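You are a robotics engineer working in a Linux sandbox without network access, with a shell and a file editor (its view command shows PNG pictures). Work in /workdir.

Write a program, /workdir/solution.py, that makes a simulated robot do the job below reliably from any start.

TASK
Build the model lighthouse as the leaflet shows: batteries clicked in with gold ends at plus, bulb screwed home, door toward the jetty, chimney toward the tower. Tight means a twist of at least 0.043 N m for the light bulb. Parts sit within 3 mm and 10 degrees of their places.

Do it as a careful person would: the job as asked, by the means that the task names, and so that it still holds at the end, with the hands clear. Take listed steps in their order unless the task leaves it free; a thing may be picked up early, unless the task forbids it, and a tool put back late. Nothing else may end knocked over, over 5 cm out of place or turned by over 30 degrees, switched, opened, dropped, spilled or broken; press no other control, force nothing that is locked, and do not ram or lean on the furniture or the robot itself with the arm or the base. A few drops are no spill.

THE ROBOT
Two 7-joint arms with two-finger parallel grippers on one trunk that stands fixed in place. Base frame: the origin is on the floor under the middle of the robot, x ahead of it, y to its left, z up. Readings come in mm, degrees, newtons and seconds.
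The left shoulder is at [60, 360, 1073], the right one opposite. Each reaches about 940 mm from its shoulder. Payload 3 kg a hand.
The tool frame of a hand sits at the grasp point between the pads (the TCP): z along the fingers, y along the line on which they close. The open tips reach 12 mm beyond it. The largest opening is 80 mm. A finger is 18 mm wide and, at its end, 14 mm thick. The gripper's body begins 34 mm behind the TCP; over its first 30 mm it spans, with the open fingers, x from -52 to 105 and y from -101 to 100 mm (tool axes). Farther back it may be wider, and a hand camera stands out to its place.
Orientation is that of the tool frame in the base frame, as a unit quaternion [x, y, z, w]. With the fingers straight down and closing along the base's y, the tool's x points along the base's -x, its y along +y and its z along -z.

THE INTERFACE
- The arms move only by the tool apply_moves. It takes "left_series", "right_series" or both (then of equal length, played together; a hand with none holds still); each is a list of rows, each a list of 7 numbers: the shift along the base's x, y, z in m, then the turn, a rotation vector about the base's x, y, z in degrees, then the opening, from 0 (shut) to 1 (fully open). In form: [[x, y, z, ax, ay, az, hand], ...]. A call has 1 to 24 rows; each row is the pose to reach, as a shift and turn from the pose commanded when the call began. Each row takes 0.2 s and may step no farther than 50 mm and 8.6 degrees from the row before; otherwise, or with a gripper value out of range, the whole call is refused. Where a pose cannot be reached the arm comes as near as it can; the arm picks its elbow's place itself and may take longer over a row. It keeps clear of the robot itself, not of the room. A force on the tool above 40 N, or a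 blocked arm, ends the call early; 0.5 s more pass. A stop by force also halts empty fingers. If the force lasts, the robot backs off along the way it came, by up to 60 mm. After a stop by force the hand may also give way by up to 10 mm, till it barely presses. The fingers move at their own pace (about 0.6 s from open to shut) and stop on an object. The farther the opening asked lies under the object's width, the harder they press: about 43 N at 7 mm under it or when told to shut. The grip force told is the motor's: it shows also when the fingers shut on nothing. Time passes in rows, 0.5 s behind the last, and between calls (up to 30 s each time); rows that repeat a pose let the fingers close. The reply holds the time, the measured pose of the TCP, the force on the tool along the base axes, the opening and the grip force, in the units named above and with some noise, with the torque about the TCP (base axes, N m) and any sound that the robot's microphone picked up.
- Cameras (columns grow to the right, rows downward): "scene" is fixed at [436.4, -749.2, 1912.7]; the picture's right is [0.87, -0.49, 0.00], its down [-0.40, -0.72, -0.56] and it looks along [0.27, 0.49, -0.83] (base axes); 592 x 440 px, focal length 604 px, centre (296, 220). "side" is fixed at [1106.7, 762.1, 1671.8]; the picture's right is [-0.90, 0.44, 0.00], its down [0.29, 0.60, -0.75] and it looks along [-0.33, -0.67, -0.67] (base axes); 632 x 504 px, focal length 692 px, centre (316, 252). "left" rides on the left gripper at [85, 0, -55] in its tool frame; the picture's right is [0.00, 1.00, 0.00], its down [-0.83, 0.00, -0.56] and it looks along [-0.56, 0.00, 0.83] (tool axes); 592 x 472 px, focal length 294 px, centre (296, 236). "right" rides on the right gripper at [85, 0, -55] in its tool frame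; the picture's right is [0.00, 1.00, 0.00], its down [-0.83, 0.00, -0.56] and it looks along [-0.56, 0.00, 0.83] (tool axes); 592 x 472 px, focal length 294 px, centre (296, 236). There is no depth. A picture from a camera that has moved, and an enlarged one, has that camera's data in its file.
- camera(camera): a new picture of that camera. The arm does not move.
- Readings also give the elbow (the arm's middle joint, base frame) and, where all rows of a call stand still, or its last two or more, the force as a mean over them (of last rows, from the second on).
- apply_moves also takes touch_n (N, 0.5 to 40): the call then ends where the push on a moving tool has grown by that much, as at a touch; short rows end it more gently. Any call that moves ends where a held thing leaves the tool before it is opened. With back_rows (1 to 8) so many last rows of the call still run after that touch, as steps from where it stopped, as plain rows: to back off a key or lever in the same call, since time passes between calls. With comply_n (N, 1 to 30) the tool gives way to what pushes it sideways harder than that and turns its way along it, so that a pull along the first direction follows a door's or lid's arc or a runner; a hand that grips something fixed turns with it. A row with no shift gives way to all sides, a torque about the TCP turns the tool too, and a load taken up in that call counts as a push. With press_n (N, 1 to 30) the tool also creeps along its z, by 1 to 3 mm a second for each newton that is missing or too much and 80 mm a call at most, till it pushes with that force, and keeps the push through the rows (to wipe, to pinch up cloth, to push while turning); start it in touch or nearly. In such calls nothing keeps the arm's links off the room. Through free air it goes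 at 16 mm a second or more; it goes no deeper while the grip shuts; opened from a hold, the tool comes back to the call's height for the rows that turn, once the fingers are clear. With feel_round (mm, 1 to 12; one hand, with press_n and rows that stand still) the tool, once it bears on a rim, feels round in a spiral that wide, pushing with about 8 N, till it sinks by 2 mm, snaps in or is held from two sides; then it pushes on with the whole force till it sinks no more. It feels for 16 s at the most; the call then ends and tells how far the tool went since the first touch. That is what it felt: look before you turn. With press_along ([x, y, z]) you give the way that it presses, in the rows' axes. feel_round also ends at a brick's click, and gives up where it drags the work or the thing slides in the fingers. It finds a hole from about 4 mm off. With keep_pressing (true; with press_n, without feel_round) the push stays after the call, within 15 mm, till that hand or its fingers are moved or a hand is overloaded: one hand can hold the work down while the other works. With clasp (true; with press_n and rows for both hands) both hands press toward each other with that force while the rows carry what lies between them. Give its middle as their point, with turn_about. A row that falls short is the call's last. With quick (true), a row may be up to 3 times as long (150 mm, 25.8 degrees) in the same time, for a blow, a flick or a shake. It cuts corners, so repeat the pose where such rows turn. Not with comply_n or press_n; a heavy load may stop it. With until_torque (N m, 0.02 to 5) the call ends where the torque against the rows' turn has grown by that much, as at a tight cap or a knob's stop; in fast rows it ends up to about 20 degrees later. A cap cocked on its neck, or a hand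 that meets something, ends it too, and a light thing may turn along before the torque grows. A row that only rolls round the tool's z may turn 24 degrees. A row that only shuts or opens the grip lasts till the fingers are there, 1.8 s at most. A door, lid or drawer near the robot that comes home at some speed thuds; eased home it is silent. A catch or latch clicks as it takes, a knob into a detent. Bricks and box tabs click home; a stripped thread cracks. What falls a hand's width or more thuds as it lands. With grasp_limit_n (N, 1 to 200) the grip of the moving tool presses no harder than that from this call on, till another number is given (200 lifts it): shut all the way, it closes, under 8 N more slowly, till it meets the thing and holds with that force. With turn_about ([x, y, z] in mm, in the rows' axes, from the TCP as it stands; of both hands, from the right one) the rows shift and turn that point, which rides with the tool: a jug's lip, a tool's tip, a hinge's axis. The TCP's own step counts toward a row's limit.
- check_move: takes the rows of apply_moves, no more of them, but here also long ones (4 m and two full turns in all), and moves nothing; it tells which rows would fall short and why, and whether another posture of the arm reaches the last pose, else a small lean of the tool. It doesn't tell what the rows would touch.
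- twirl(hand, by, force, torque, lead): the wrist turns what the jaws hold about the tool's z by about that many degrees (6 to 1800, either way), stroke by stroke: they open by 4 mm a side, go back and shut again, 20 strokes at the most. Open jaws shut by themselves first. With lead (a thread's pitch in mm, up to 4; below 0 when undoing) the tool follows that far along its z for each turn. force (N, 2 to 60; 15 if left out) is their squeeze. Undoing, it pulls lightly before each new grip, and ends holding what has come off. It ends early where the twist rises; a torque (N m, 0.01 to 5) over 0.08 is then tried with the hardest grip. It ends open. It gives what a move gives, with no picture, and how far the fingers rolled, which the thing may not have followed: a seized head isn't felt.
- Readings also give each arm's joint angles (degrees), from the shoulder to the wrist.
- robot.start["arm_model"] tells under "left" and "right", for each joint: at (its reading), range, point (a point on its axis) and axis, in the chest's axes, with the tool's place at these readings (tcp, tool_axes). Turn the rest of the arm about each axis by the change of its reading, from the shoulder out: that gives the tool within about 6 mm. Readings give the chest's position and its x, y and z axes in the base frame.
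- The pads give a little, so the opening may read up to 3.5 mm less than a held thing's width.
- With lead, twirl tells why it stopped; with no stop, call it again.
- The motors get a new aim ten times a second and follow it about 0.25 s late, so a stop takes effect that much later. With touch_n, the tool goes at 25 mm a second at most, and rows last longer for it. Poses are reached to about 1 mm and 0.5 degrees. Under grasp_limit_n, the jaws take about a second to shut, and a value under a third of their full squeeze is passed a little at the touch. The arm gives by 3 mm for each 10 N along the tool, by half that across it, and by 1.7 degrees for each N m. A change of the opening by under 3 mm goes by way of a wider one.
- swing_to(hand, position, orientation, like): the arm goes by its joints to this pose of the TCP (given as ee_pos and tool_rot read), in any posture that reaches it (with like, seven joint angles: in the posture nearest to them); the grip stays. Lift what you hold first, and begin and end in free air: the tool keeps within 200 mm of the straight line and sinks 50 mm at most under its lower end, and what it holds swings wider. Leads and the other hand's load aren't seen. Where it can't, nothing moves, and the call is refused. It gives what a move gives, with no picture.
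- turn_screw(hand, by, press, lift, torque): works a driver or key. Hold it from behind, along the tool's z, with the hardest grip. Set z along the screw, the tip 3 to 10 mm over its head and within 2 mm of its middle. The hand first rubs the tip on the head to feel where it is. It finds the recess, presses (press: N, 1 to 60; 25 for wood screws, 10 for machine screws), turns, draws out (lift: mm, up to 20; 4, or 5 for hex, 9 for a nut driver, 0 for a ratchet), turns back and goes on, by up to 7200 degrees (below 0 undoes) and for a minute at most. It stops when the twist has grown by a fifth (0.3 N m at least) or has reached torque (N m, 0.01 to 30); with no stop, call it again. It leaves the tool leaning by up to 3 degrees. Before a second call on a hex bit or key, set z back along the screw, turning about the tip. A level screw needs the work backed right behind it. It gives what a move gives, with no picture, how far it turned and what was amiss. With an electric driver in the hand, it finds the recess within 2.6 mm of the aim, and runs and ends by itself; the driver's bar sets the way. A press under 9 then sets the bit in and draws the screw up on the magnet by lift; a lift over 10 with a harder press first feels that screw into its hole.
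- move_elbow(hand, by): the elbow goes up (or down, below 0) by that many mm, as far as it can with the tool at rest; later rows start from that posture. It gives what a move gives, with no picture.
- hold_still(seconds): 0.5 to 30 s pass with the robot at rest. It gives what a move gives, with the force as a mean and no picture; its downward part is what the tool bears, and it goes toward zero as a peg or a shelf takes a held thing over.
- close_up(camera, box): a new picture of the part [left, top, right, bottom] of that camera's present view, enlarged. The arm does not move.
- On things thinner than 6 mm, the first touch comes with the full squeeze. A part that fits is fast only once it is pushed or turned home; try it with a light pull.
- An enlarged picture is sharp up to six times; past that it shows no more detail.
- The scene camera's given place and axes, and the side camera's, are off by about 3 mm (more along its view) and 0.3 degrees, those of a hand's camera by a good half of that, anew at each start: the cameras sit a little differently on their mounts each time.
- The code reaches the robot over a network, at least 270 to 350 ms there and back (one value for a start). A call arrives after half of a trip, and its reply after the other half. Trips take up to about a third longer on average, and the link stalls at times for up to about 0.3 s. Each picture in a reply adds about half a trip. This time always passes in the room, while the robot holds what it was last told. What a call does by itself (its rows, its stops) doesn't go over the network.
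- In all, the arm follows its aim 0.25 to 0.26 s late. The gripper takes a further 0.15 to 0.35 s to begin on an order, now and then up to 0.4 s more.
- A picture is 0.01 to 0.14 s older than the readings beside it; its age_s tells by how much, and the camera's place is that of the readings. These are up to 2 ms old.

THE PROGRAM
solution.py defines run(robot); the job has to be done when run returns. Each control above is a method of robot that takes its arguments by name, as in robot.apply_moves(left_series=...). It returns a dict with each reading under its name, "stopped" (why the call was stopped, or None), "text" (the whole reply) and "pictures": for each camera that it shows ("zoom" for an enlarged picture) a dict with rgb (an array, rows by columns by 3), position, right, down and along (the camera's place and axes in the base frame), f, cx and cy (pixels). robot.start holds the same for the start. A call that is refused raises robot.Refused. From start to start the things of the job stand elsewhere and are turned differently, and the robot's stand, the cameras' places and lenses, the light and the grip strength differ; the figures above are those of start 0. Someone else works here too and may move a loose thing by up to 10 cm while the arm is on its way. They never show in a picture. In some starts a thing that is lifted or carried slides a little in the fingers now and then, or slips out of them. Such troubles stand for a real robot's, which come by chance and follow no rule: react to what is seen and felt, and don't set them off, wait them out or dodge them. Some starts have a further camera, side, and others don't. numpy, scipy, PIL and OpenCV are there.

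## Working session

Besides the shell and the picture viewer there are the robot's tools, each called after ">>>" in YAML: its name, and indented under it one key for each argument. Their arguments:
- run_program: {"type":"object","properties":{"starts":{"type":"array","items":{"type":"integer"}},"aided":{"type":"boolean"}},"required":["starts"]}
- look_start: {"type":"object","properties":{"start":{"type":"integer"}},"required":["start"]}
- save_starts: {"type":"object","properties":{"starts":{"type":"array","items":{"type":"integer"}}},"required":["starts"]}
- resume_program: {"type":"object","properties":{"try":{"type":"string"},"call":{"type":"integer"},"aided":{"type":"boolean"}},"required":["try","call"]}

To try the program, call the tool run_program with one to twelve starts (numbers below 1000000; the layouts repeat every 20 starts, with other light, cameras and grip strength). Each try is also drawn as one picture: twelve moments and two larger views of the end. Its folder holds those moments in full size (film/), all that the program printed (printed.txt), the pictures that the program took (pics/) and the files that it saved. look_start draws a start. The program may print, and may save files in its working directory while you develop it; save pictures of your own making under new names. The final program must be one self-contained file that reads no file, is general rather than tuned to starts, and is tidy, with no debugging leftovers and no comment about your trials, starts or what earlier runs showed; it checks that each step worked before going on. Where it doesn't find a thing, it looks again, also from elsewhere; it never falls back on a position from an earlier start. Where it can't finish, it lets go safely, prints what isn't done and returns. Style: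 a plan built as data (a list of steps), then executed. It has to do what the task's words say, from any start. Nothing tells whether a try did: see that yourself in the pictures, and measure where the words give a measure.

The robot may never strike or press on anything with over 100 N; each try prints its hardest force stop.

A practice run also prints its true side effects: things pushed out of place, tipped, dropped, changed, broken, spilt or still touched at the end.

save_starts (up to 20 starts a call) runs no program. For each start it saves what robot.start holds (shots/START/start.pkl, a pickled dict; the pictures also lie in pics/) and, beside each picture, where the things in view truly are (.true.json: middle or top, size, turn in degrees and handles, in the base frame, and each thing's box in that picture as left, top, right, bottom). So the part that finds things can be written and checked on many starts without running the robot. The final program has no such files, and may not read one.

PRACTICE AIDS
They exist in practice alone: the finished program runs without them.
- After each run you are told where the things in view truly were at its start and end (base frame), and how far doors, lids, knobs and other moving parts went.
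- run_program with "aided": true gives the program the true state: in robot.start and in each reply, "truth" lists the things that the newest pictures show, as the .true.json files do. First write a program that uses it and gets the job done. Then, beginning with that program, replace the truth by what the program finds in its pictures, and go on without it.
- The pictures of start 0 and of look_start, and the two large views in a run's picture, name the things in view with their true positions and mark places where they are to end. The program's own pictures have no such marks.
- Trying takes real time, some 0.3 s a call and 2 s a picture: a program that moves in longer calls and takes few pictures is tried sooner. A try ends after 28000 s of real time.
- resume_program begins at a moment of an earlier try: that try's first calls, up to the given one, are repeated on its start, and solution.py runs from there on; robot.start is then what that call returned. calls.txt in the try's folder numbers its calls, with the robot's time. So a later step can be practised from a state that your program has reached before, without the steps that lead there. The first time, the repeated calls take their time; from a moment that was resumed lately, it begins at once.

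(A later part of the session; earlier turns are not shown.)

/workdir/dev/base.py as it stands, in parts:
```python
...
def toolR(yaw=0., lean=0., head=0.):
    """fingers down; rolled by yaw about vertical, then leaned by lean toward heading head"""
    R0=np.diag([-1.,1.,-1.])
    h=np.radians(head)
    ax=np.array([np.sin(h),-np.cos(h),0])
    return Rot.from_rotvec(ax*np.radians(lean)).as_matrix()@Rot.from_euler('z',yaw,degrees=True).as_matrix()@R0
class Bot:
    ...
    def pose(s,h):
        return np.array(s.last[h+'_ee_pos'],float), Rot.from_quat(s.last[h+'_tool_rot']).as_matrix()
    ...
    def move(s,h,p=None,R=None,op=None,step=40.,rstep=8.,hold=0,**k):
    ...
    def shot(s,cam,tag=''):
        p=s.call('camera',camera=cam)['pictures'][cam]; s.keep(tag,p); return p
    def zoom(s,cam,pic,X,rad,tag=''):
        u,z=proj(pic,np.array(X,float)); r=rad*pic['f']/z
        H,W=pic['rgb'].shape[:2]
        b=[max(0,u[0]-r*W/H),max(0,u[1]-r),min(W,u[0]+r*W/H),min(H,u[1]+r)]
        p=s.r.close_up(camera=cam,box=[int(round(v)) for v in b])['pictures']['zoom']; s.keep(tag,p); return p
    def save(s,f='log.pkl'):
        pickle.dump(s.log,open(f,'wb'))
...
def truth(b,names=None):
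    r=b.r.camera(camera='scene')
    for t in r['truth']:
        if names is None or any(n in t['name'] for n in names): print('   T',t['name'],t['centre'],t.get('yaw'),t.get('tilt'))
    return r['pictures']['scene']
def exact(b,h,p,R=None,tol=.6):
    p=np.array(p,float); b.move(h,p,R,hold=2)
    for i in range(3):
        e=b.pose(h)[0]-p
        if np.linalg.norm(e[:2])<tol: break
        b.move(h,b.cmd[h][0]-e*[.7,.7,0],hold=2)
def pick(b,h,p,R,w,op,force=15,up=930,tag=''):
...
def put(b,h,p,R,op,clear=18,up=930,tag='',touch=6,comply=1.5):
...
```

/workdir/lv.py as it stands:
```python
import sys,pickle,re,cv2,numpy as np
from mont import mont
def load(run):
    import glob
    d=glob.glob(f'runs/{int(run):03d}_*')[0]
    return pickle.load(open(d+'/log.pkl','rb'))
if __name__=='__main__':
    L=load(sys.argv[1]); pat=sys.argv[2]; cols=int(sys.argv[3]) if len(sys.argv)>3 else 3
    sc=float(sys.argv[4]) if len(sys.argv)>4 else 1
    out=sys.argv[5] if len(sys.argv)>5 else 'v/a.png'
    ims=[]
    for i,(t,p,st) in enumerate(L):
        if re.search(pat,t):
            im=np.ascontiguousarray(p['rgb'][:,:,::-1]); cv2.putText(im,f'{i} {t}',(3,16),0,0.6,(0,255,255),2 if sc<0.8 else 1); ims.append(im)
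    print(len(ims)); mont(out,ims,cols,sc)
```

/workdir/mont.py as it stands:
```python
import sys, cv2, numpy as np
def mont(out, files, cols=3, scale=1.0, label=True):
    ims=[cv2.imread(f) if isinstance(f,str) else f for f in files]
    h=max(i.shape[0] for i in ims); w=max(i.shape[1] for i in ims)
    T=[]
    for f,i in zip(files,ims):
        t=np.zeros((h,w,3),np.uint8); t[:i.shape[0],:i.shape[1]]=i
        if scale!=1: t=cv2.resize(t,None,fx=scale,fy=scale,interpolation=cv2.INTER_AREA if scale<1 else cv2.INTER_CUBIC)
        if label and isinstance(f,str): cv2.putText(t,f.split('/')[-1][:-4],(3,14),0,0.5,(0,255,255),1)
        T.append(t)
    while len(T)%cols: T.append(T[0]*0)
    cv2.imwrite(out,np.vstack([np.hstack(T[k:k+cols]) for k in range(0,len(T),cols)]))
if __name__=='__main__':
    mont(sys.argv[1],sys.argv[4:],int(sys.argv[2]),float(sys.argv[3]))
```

>>> resume_program:
  try: "007_start12"
  call: 140
  aided: true

```text
start 12: the program crashed; ended at 194 s after 3 calls; force stops 0; side effects: none; picture: runs/008_start12/film.png
truly, at the start (base frame, mm): cottage middle [845.0, -290.0, 764.0], turned -90.0 degrees; cottage roof middle [755.0, -292.0, 768.0], turned -90.0 degrees; chimney middle [687.0, -355.0, 761.0], turned -90.0 degrees; jetty middle [683.0, -280.0, 754.0], turned -90.0 degrees; widest tower drum middle [850.0, 95.0, 760.0], turned -90.0 degrees; wide tower drum middle [760.0, 30.0, 760.0], turned -90.0 degrees; middling tower drum middle [825.0, 170.0, 760.0], turned -90.0 degrees; narrow tower drum middle [760.0, 108.0, 760.0], turned -90.0 degrees; narrowest tower drum middle [747.0, 175.0, 760.0], turned -90.0 degrees; gallery middle [850.0, 8.0, 755.0], turned -90.0 degrees; lantern middle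 [840.0, -390.0, 765.0], turned -90.0 degrees; lantern dome middle [765.0, -392.0, 766.0], turned -90.0 degrees; battery middle [690.0, 130.0, 756.0], turned -90.0 degrees; battery middle [690.0, 40.0, 756.0], turned -90.0 degrees; light bulb middle [695.0, -415.0, 766.0], turned -90.0 degrees; orange t-shirt middle [717.0, 315.0, 765.0]
truly, at the end (base frame, mm): cottage middle [760.0, -162.0, 788.0], turned -90.0 degrees; cottage roof middle [760.0, -163.0, 818.0], turned -90.0 degrees; chimney middle [760.0, -144.0, 841.0], turned -90.0 degrees; jetty middle [691.0, -155.0, 763.0], turned -90.0 degrees; widest tower drum middle [850.0, 95.0, 760.0], turned -90.0 degrees; wide tower drum middle [760.0, 30.0, 760.0], turned -90.0 degrees; middling tower drum middle [825.0, 170.0, 760.0], turned -90.0 degrees; narrow tower drum middle [760.0, 108.0, 760.0], turned -90.0 degrees; narrowest tower drum middle [747.0, 175.0, 760.0], turned -90.0 degrees; gallery middle [850.0, 8.0, 755.0], turned -90.0 degrees; lantern middle [840.0, -390.0, 765.0], turned -90.0 degrees; lantern dome middle [765.0, -392.0, 766.0], turned -90.0 degrees; battery middle [691.0, 130.0, 756.0], turned -90.0 degrees; battery middle [773.0, -163.0, 782.0], turned -86.0 degrees; light bulb middle [695.0, -415.0, 766.0], turned -90.0 degrees; teal t-shirt middle [698.0, -555.0, 762.0]
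mv [ 600. -300. 1000.] e [ 1.  -1.2  1.1] F [0.6, -0.1, 0.3] w 79.7 q4 125
mv [ 450. -450. 1050.] e [-0.5 -0.1  0.8] F [-0.2, 0.4, -0.6] w 79.7 q4 147
Traceback (most recent call last):
  File "solution.py", line 100, in run
    W=where(b); post=W['model island'][:2]+[20,52]
                     ~^^^^^^^^^^^^^^^^
KeyError: 'model island'
```

```bash
cd /workdir; ls runs; grep -E '^---|TOUCH|above|heard|stopped|short' runs/008*/printed.txt | cut -c1-200; python3 lv.py 8 '(^narrow|^wide|gallery)_(held|after|in)$' 4 0.6
```

```text
002_start12
003_start12
004_start12
005_start12
006_start12
007_start12
008_start12
0Traceback (most recent call last):
  File "/workdir/lv.py", line 15, in <module>
    print(len(ims)); mont(out,ims,cols,sc)
                     ~~~~^^^^^^^^^^^^^^^^^
  File "/workdir/mont.py", line 4, in mont
    h=max(i.shape[0] for i in ims); w=max(i.shape[1] for i in ims)
ValueError: max() iterable argument is empty
```

View /workdir/v/a.png

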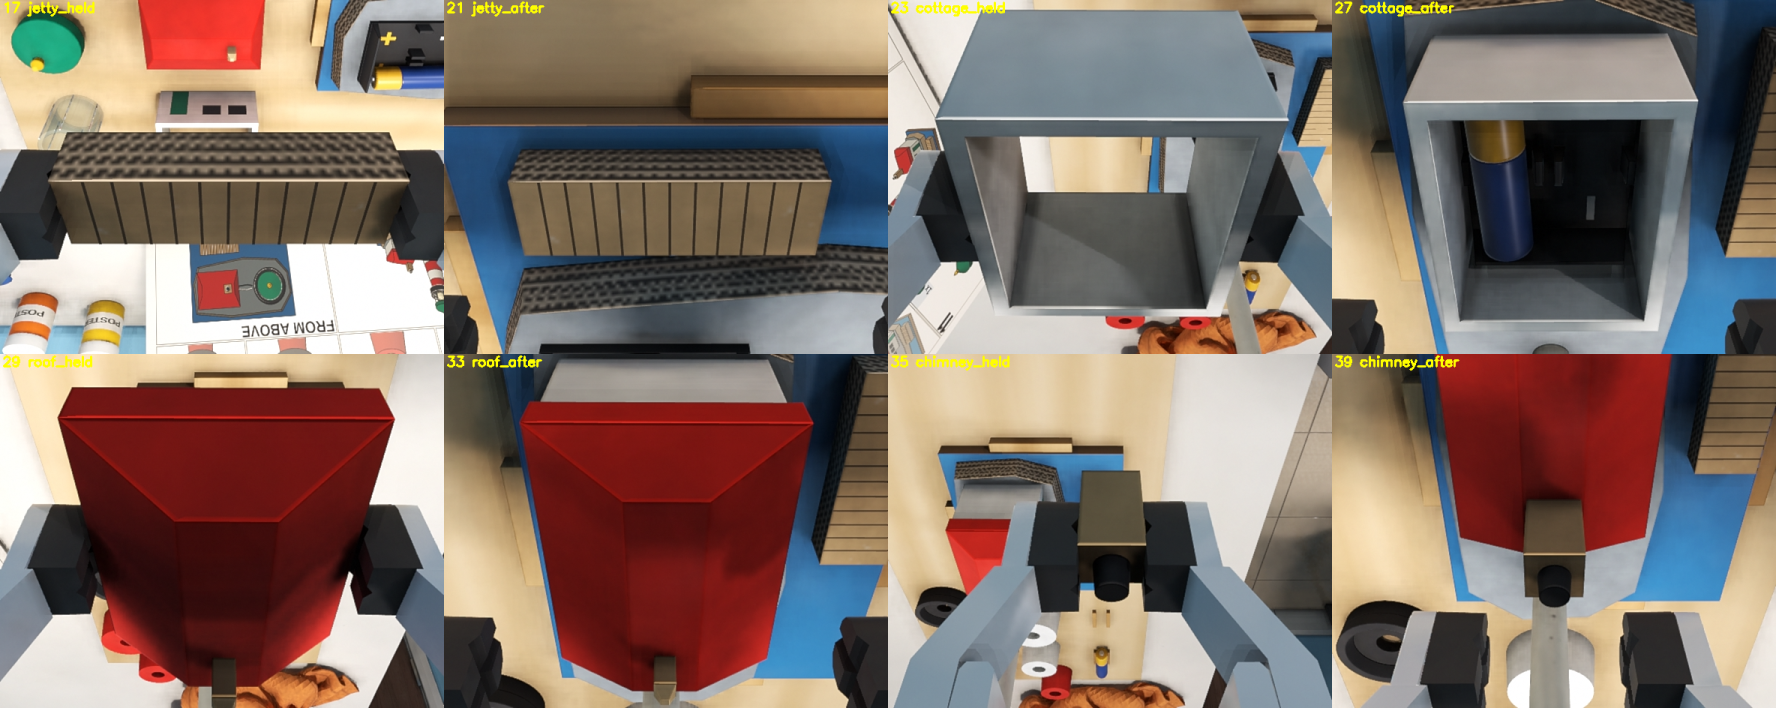

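```bash
cd /workdir; rm v/a.png; sed -i "s/W\['model island'\]\[:2\]/W.get('model island',np.array([740.,-120]))[:2]/" dev/e6.py; cat dev/base.py dev/e6.py > solution.py
```

```text
(no output)
```

>>> resume_program:
  try: "007_start12"
  call: 140
  aided: true

```text
start 12: the program ran to its end; ended at 402 s after 143 calls; force stops 0; side effects: none; picture: runs/009_start12/film.png
truly, at the start (base frame, mm): cottage middle [845.0, -290.0, 764.0], turned -90.0 degrees; cottage roof middle [755.0, -292.0, 768.0], turned -90.0 degrees; chimney middle [687.0, -355.0, 761.0], turned -90.0 degrees; jetty middle [683.0, -280.0, 754.0], turned -90.0 degrees; widest tower drum middle [850.0, 95.0, 760.0], turned -90.0 degrees; wide tower drum middle [760.0, 30.0, 760.0], turned -90.0 degrees; middling tower drum middle [825.0, 170.0, 760.0], turned -90.0 degrees; narrow tower drum middle [760.0, 108.0, 760.0], turned -90.0 degrees; narrowest tower drum middle [747.0, 175.0, 760.0], turned -90.0 degrees; gallery middle [850.0, 8.0, 755.0], turned -90.0 degrees; lantern middle [840.0, -390.0, 765.0], turned -90.0 degrees; lantern dome middle [765.0, -392.0, 766.0], turned -90.0 degrees; battery middle [690.0, 130.0, 756.0], turned -90.0 degrees; battery middle [690.0, 40.0, 756.0], turned -90.0 degrees; light bulb middle [695.0, -415.0, 766.0], turned -90.0 degrees; orange t-shirt middle [717.0, 315.0, 765.0]
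truly, at the end (base frame, mm): cottage middle [760.0, -162.0, 788.0], turned -90.0 degrees; cottage roof middle [760.0, -162.0, 818.0], turned -90.0 degrees; chimney middle [760.0, -144.0, 841.0], turned -90.0 degrees; jetty middle [691.0, -155.0, 763.0], turned -90.0 degrees; widest tower drum middle [760.0, -68.0, 784.0], turned -103.0 degrees; wide tower drum middle [761.0, -68.0, 808.0], turned -96.0 degrees; middling tower drum middle [760.0, -68.0, 832.0], turned -107.0 degrees; narrow tower drum middle [760.0, -68.0, 856.0], turned -105.0 degrees; narrowest tower drum middle [761.0, -68.0, 880.0], turned -106.0 degrees; gallery middle [850.0, 8.0, 755.0], turned -90.0 degrees; lantern middle [840.0, -390.0, 765.0], turned -90.0 degrees; lantern dome middle [765.0, -392.0, 766.0], turned -90.0 degrees; battery middle [691.0, 130.0, 756.0], turned -90.0 degrees; light bulb middle [695.0, -415.0, 766.0], turned -90.0 degrees; teal t-shirt middle [698.0, -555.0, 762.0]; orange t-shirt middle [717.0, 315.0, 765.0]
t the shoulder); short by 29.0 mm and 0.0 degrees)
mv [849.13   7.7  853.7 ] e [-0.33  0.1   0.1 ] F [-0.2, -1.0, -0.6] w 70.2 q4 54
mv [849.97   7.84 853.7 ] e [-0.47  0.16  0.1 ] F [-0.5, 0.5, 0.2] w 70.2 q4 53
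mv [849.97   7.84 765.  ] e [-0.87  1.26 85.2 ] F [0.0, 0.2, -0.9] w 70.2 q4 53 left hand out of reach, approached as far as the arm can: row 2 (row 2: joint 2, 7 at its end (1 is at the shoulder); short by 6.0 mm and 0.0 degrees)
mv [849.1   9.1 850.2] e [-0.2 -0.3 -0.5] F [-0.1, 0.0, 0.4] w 0.1 q4 53
mv [850.   8. 785.] e [-3.2  0.7 47.5] F [-0.7, 1.2, 0.2] w 0.1 q4 53 left hand out of reach, approached as far as the arm can: row 3 (row 3: joint 2, 7 at its end (1 is at the shoulder); short by 11.0 mm and 0.0 degrees)
mv [850.   8. 940.] e [ 1.9  0.4 -0.4] F [0.3, 0.9, 0.2] w 0.1 q4 57
--- put gallery
mv [760. -68. 940.] e [ 1.7  0.2 -0.3] F [-0.6, -1.0, 0.2] w 0.1 q4 80
mv [760. -68. 925.] e [ 1.3 -0.5 -0.8] F [-0.5, -0.2, -0.7] w 0.1 q4 80
mv [759.09 -67.65 925.  ] e [ 1.01 -1.15 -0.7 ] F [-0.2, -0.9, -0.3] w 0.1 q4 80
mv [759.02 -67.09 925.  ] e [ 0.88 -0.21 -1.  ] F [-0.6, 0.2, -0.6] w 0.1 q4 80
mv [759.09 -67.58 925.  ] e [ 0.81  0.28 -1.1 ] F [-0.6, -0.4, -0.6] w 0.1 q4 80
mv [759.09 -67.58 906.  ] e [ 1.11 -0.22 10.9 ] F [0.9, -0.7, -0.3] w 0.1 q4 80 stopped in row 6 (left hand): TOUCH
   above seat [0.2 0.2 7.9]
mv [760.2 -67.8 916.9] e [0.  0.1 0. ] F [-0.4, 1.1, -0.6] w 67.8 q4 80
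mv [760.2 -67.8 946.9] e [-0.7 -0.4 -1. ] F [-0.1, -0.7, 0.2] w 67.8 q4 81
mv [760. -68. 970.] e [ 0.3  0.8 -2.3] F [0.6, 0.5, -0.6] w 67.8 q4 81
mv [ 600.  200. 1050.] e [ 0.2 -1.  -1.4] F [0.7, 0.7, -0.4] w 67.8 q4 115
mv [ 450.  400. 1050.] e [ 1.1 -2.4 -0.9] F [-0.2, 1.0, -0.2] w 67.8 q4 145
   T cottage [760.0, -162.0, 788.0] -90.0 0
   T cottage roof [760.0, -162.0, 818.0] -90.0 0
   T chimney [760.0, -144.0, 841.0] -90.0 0
   T jetty [691.0, -155.0, 763.0] -90.0 0
   T widest tower drum [760.0, -68.0, 784.0] -103.0 0
   T wide tower drum [761.0, -68.0, 808.0] -96.0 0
   T middling tower drum [760.0, -68.0, 832.0] -107.0 0
   T narrow tower drum [760.0, -68.0, 856.0] -105.0 0
   T narrowest tower drum [761.0, -68.0, 880.0] -106.0 0
   T gallery [850.0, 8.0, 755.0] -90.0 0
   T lantern [840.0, -390.0, 765.0] -90.0 0
   T lantern dome [765.0, -392.0, 766.0] -90.0 0
   T battery [691.0, 130.0, 756.0] -90.0 1
   T light bulb [695.0, -415.0, 766.0] -90.0 0
   T teal t-shirt [698.0, -555.0, 762.0] None None
   T orange t-shirt [717.0, 315.0, 765.0] None None
```

```bash
cd /workdir; grep -E '^---|TOUCH|above|heard|stopped|short' runs/009*/printed.txt | cut -c1-200; grep -A12 'pick gallery' runs/009*/printed.txt | cut -c1-100;  python3 lv.py 9 '(^narrow|^wide|gallery)_(held|after|in)$' 5 0.6
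```

```text
--- pick widest
--- put widest
   above seat [ 0.1  0.1 -3. ]
--- pick wide
--- put wide
   above seat [-0.2 -0.1 -1.8]
--- pick middling
--- put middling
   above seat [ 0.2 -0.5 -4.2]
--- pick narrow
--- put narrow
   above seat [ 0.4  0.2 -3. ]
--- pick narrowest
--- put narrowest
   above seat [-0.1  0.6  0.2]
left hand would fall short: row 1 (row 1: joint 2, 7 at its end (1 is at the shoulder); short by 33.0 mm and 4.0 degrees; another posture of the arm reaches the last pose)
--- pick gallery
mv [850.   8. 790.] e [-2.9 -1.  63.7] F [0.0, -0.1, -0.1] w 70.2 q4 54 left hand out of reach, approached as far as the arm can: row 3 (row 3: joint 2, 7 at its end (1 is at the shoulder); short by 2
mv [849.97   7.84 765.  ] e [-0.87  1.26 85.2 ] F [0.0, 0.2, -0.9] w 70.2 q4 53 left hand out of reach, approached as far as the arm can: row 2 (row 2: joint 2, 7 at its end (1 is at the shoulder); sh
mv [850.   8. 785.] e [-3.2  0.7 47.5] F [-0.7, 1.2, 0.2] w 0.1 q4 53 left hand out of reach, approached as far as the arm can: row 3 (row 3: joint 2, 7 at its end (1 is at the shoulder); short by 11.
--- put gallery
mv [759.09 -67.58 906.  ] e [ 1.11 -0.22 10.9 ] F [0.9, -0.7, -0.3] w 0.1 q4 80 stopped in row 6 (left hand): TOUCH
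   above seat [0.2 0.2 7.9]
--- pick gallery
mv [850.   8. 940.] e [-0.1 -0.5 -2.7] F [0.0, 0.4, -0.2] w 70.2 q4 58
mv [850.   8. 790.] e [-2.9 -1.  63.7] F [0.0, -0.1, -0.1] w 70.2 q4 54 left hand out of reach, appr
mv [849.13   7.7  853.7 ] e [-0.33  0.1   0.1 ] F [-0.2, -1.0, -0.6] w 70.2 q4 54
mv [849.97   7.84 853.7 ] e [-0.47  0.16  0.1 ] F [-0.5, 0.5, 0.2] w 70.2 q4 53
mv [849.97   7.84 765.  ] e [-0.87  1.26 85.2 ] F [0.0, 0.2, -0.9] w 70.2 q4 53 left hand out of rea
mv [849.1   9.1 850.2] e [-0.2 -0.3 -0.5] F [-0.1, 0.0, 0.4] w 0.1 q4 53
mv [850.   8. 785.] e [-3.2  0.7 47.5] F [-0.7, 1.2, 0.2] w 0.1 q4 53 left hand out of reach, approa
mv [850.   8. 940.] e [ 1.9  0.4 -0.4] F [0.3, 0.9, 0.2] w 0.1 q4 57
--- put gallery
mv [760. -68. 940.] e [ 1.7  0.2 -0.3] F [-0.6, -1.0, 0.2] w 0.1 q4 80
mv [760. -68. 925.] e [ 1.3 -0.5 -0.8] F [-0.5, -0.2, -0.7] w 0.1 q4 80
mv [759.09 -67.65 925.  ] e [ 1.01 -1.15 -0.7 ] F [-0.2, -0.9, -0.3] w 0.1 q4 80
9
```

View /workdir/v/a.png

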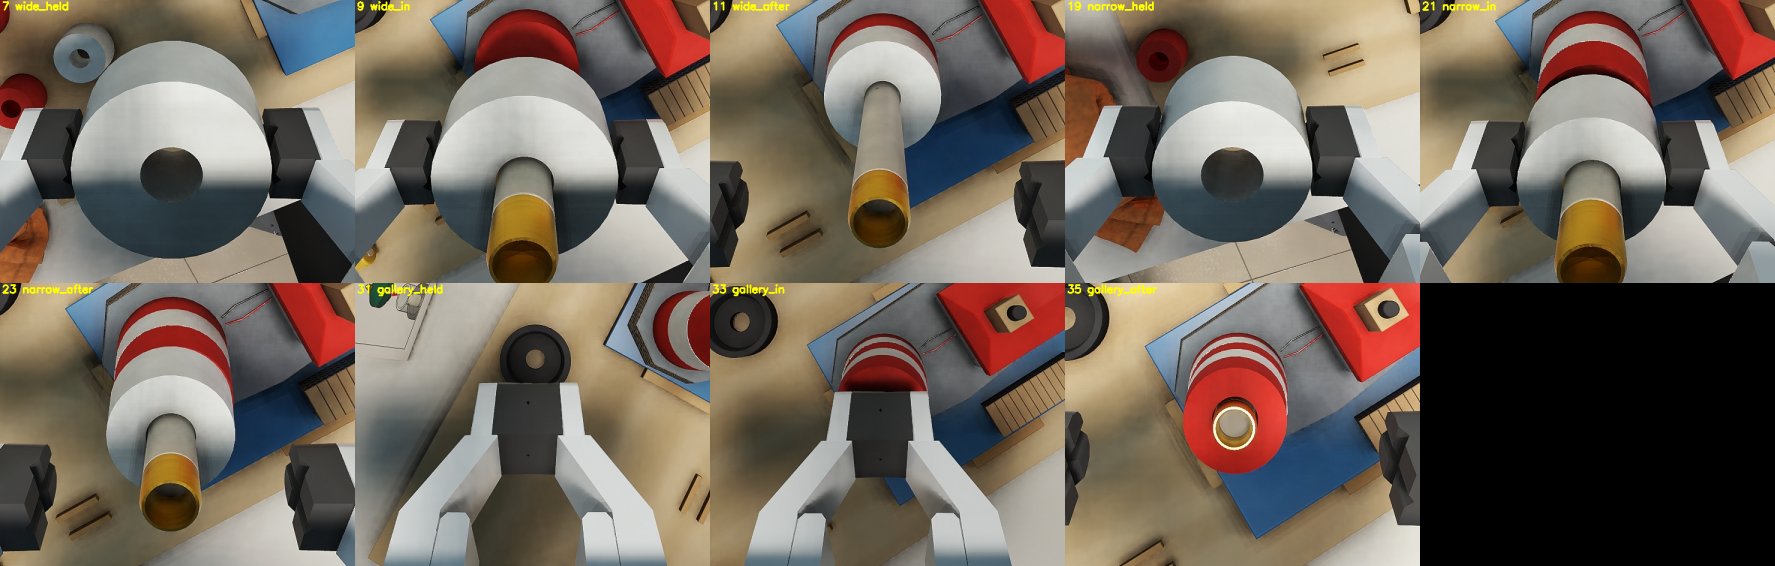

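```bash
cd /workdir; grep -n check_move runs/009*/calls.txt; head -2 runs/009*/calls.txt; cat > dev/e7.py <<'EOF'
def run(robot):
    b=Bot(robot); h='left'; post=[760,-68]
    b.open={'left':1,'right':1}
    try:
        hd=-36; t=np.radians(hd); left=np.array([-np.sin(t),np.cos(t),0]); R=toolR(hd-180,33,hd)
        p=np.array([850,8,756.5+15])+23.7*left
        pick(b,h,p,R,0,18,tag='rim',up=850,force=10)
        p2=np.array([760,90,756.5+15])+23.7*left
        put(b,h,p2,R,18,up=850,tag='rim')
        truth(b,['gall'])
        R=toolR(-200,20,-20)
        pick(b,h,[760,90,764.5],R,0,72,tag='gallery',up=940)
        put(b,h,[*post,908.5],toolR(-211,20,-31),68,clear=16,up=940,tag='gallery')
        b.move(h,[*post,970])
        b.move(h,[600,200,1050],toolR(-120))
        b.move(h,[450,400,1050],toolR(-90))
        truth(b,['gall'])
        h='right'
        pick(b,h,[695,-415,778],toolR(0),0,36,tag='bulb',up=970,force=10)
        R=toolR(20)
        b.move(h,[*post,970],R)
        exact(b,h,[*post,778-751+902+6])
        b.move(h,[*b.cmd[h][0][:2],915],step=2,touch_n=3,comply_n=1.5)
        truth(b,['bulb'])
        pic=b.shot(h,'f'); b.zoom(h,pic,b.pose(h)[0]+[0,0,-12],35,'bulb_in')
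    finally: b.save()
EOF
cat dev/base.py dev/e7.py > solution.py
```

```text
257:257 362.5 s check_move
1 1.9 s apply_moves
2 5.2 s apply_moves
```

```bash
cd /workdir; ls; ls dev runs; cat dev/base.py; cat dev/e7.py
```

```text
dev
lv.py
mont.py
pics
runs
shots
solution.py
start0
v
dev:
base.py
e1.py
e2.py
e3.py
e4.py
e5.py
e6.py
e7.py
m1.py
m2.py
m3.py
m4.py
m5.py
vis0.py

runs:
002_start12
003_start12
004_start12
005_start12
006_start12
007_start12
008_start12
009_start12
import numpy as np, pickle, time, cv2
from scipy.spatial.transform import Rotation as Rot
np.set_printoptions(precision=2, suppress=True, linewidth=160)
def toolR(yaw=0., lean=0., head=0.):
    """fingers down; rolled by yaw about vertical, then leaned by lean toward heading head"""
    R0=np.diag([-1.,1.,-1.])
    h=np.radians(head)
    ax=np.array([np.sin(h),-np.cos(h),0])
    return Rot.from_rotvec(ax*np.radians(lean)).as_matrix()@Rot.from_euler('z',yaw,degrees=True).as_matrix()@R0
class Bot:
    def __init__(s,robot):
        s.r=robot; s.last=robot.start; s.open={'left':1.,'right':1.}; s.log=[]; s.cmd={h:s.pose(h) for h in s.open}
    def pose(s,h):
        return np.array(s.last[h+'_ee_pos'],float), Rot.from_quat(s.last[h+'_tool_rot']).as_matrix()
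    def call(s,name,**k):
        r=getattr(s.r,name)(**k)
        if 'left_ee_pos' in r: s.last=r
        return r
    def move(s,h,p=None,R=None,op=None,step=40.,rstep=8.,hold=0,**k):
        p0,R0=s.cmd[h]
        p=p0 if p is None else np.array(p,float); R=R0 if R is None else R
        if op is not None: s.open[h]=op
        rv=Rot.from_matrix(R@R0.T).as_rotvec(degrees=True); d=p-p0
        n=max(1,int(np.ceil(max(np.linalg.norm(d)/step,np.linalg.norm(rv)/rstep))))
        while n+hold>24:
            f=20/n
            r=s.call('apply_moves',**{h+'_series':[list(d*i/n/1000)+list(rv*i/n)+[s.open[h]] for i in range(1,21)]},**k)
            if r['stopped']: s.cmd[h]=s.pose(h); return r
            s.cmd[h]=(p0+d*f,Rot.from_rotvec(rv*f,degrees=True).as_matrix()@R0)
            return s.move(h,p,R,op,step,rstep,hold,**k)
        rows=[list(d*i/n/1000)+list(rv*i/n)+[s.open[h]] for i in range(1,n+1)]
        rows+=[rows[-1]]*hold
        r=s.call('apply_moves',**{h+'_series':rows},**k)
        p1,R1=s.pose(h)
        s.cmd[h]=(p1,R1) if r['stopped'] or np.linalg.norm(p1-p)>6 or 'press_n' in k or 'comply_n' in k else (p,R)
        print('mv',p,'e',p1-p,'F',r[h+'_contact_force'],'w',r[h+'_gripper_width'],'q4 %.0f'%r[h+'_joint angles'][3],*extra(r))
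        return r
    def keep(s,tag,pic):
        s.log.append((tag,pic,{k:v for k,v in s.last.items() if k not in('pictures','text','arm_model')}))
    def shot(s,cam,tag=''):
        p=s.call('camera',camera=cam)['pictures'][cam]; s.keep(tag,p); return p
    def zoom(s,cam,pic,X,rad,tag=''):
        u,z=proj(pic,np.array(X,float)); r=rad*pic['f']/z
        H,W=pic['rgb'].shape[:2]
        b=[max(0,u[0]-r*W/H),max(0,u[1]-r),min(W,u[0]+r*W/H),min(H,u[1]+r)]
        p=s.r.close_up(camera=cam,box=[int(round(v)) for v in b])['pictures']['zoom']; s.keep(tag,p); return p
    def save(s,f='log.pkl'):
        pickle.dump(s.log,open(f,'wb'))
def proj(pic,X):
    d=X-pic['position']; z=d@pic['along']
    return np.stack([pic['cx']+pic['f']*(d@pic['right'])/z,pic['cy']+pic['f']*(d@pic['down'])/z],-1),z
def ray(pic,u):
    u=np.asarray(u,float)
    return np.asarray(pic['along'])+((u[...,0:1]-pic['cx'])*pic['right']+(u[...,1:2]-pic['cy'])*pic['down'])/pic['f']
def onz(pic,u,z):
    d=ray(pic,u); return pic['position']+d*((z-pic['position'][2])/d[...,2:3])

def extra(r):
    return [l.replace('the force on the tool changed by as much as was asked; the commanded pose now lies on the row\'s line, as far along as the tool got','TOUCH') for l in r['text'].split('\n') if l.strip() and not l.startswith(('left_','right_','chest','time_s','left joints','right joints'))]

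def truth(b,names=None):
    r=b.r.camera(camera='scene')
    for t in r['truth']:
        if names is None or any(n in t['name'] for n in names): print('   T',t['name'],t['centre'],t.get('yaw'),t.get('tilt'))
    return r['pictures']['scene']
def exact(b,h,p,R=None,tol=.6):
    p=np.array(p,float); b.move(h,p,R,hold=2)
    for i in range(3):
        e=b.pose(h)[0]-p
        if np.linalg.norm(e[:2])<tol: break
        b.move(h,b.cmd[h][0]-e*[.7,.7,0],hold=2)
def pick(b,h,p,R,w,op,force=15,up=930,tag=''):
    print('--- pick',tag)
    p=np.array(p,float)
    b.move(h,[p[0],p[1],max(up,b.cmd[h][0][2])],R,op=op/80)
    exact(b,h,p+[0,0,25])
    b.move(h,[*b.cmd[h][0][:2],p[2]],step=5,touch_n=4)
    b.move(h,op=0,hold=1,grasp_limit_n=force)
    b.move(h,p+[0,0,20],step=10)
    b.move(h,[p[0],p[1],up])
    pic=b.shot(h,tag+'_heldfull'); b.zoom(h,pic,b.pose(h)[0]+[0,0,-6],40,tag+'_held')
def put(b,h,p,R,op,clear=18,up=930,tag='',touch=6,comply=1.5):
    print('--- put',tag)
    p=np.array(p,float)
    b.move(h,[p[0],p[1],up],R)
    exact(b,h,p+[0,0,clear])
    b.move(h,[*b.cmd[h][0][:2],p[2]-3],step=3,touch_n=touch,comply_n=comply)
    print('   above seat',b.pose(h)[0]-p)
    pic=b.shot(h,tag+'_infull'); b.zoom(h,pic,b.pose(h)[0]+[0,0,-12],45,tag+'_in')
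    b.move(h,op=op/80,hold=1)
    b.move(h,b.cmd[h][0]+[0,0,30],step=10)
    pic=b.shot(h,tag+'_afterfull'); b.zoom(h,pic,p+[0,0,-12],45,tag+'_after')
def run(robot):
    b=Bot(robot); h='left'; post=[760,-68]
    b.open={'left':1,'right':1}
    try:
        hd=-36; t=np.radians(hd); left=np.array([-np.sin(t),np.cos(t),0]); R=toolR(hd-180,33,hd)
        p=np.array([850,8,756.5+15])+23.7*left
        pick(b,h,p,R,0,18,tag='rim',up=850,force=10)
        p2=np.array([760,90,756.5+15])+23.7*left
        put(b,h,p2,R,18,up=850,tag='rim')
        truth(b,['gall'])
        R=toolR(-200,20,-20)
        pick(b,h,[760,90,764.5],R,0,72,tag='gallery',up=940)
        put(b,h,[*post,908.5],toolR(-211,20,-31),68,clear=16,up=940,tag='gallery')
        b.move(h,[*post,970])
        b.move(h,[600,200,1050],toolR(-120))
        b.move(h,[450,400,1050],toolR(-90))
        truth(b,['gall'])
        h='right'
        pick(b,h,[695,-415,778],toolR(0),0,36,tag='bulb',up=970,force=10)
        R=toolR(20)
        b.move(h,[*post,970],R)
        exact(b,h,[*post,778-751+902+6])
        b.move(h,[*b.cmd[h][0][:2],915],step=2,touch_n=3,comply_n=1.5)
        truth(b,['bulb'])
        pic=b.shot(h,'f'); b.zoom(h,pic,b.pose(h)[0]+[0,0,-12],35,'bulb_in')
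    finally: b.save()
```

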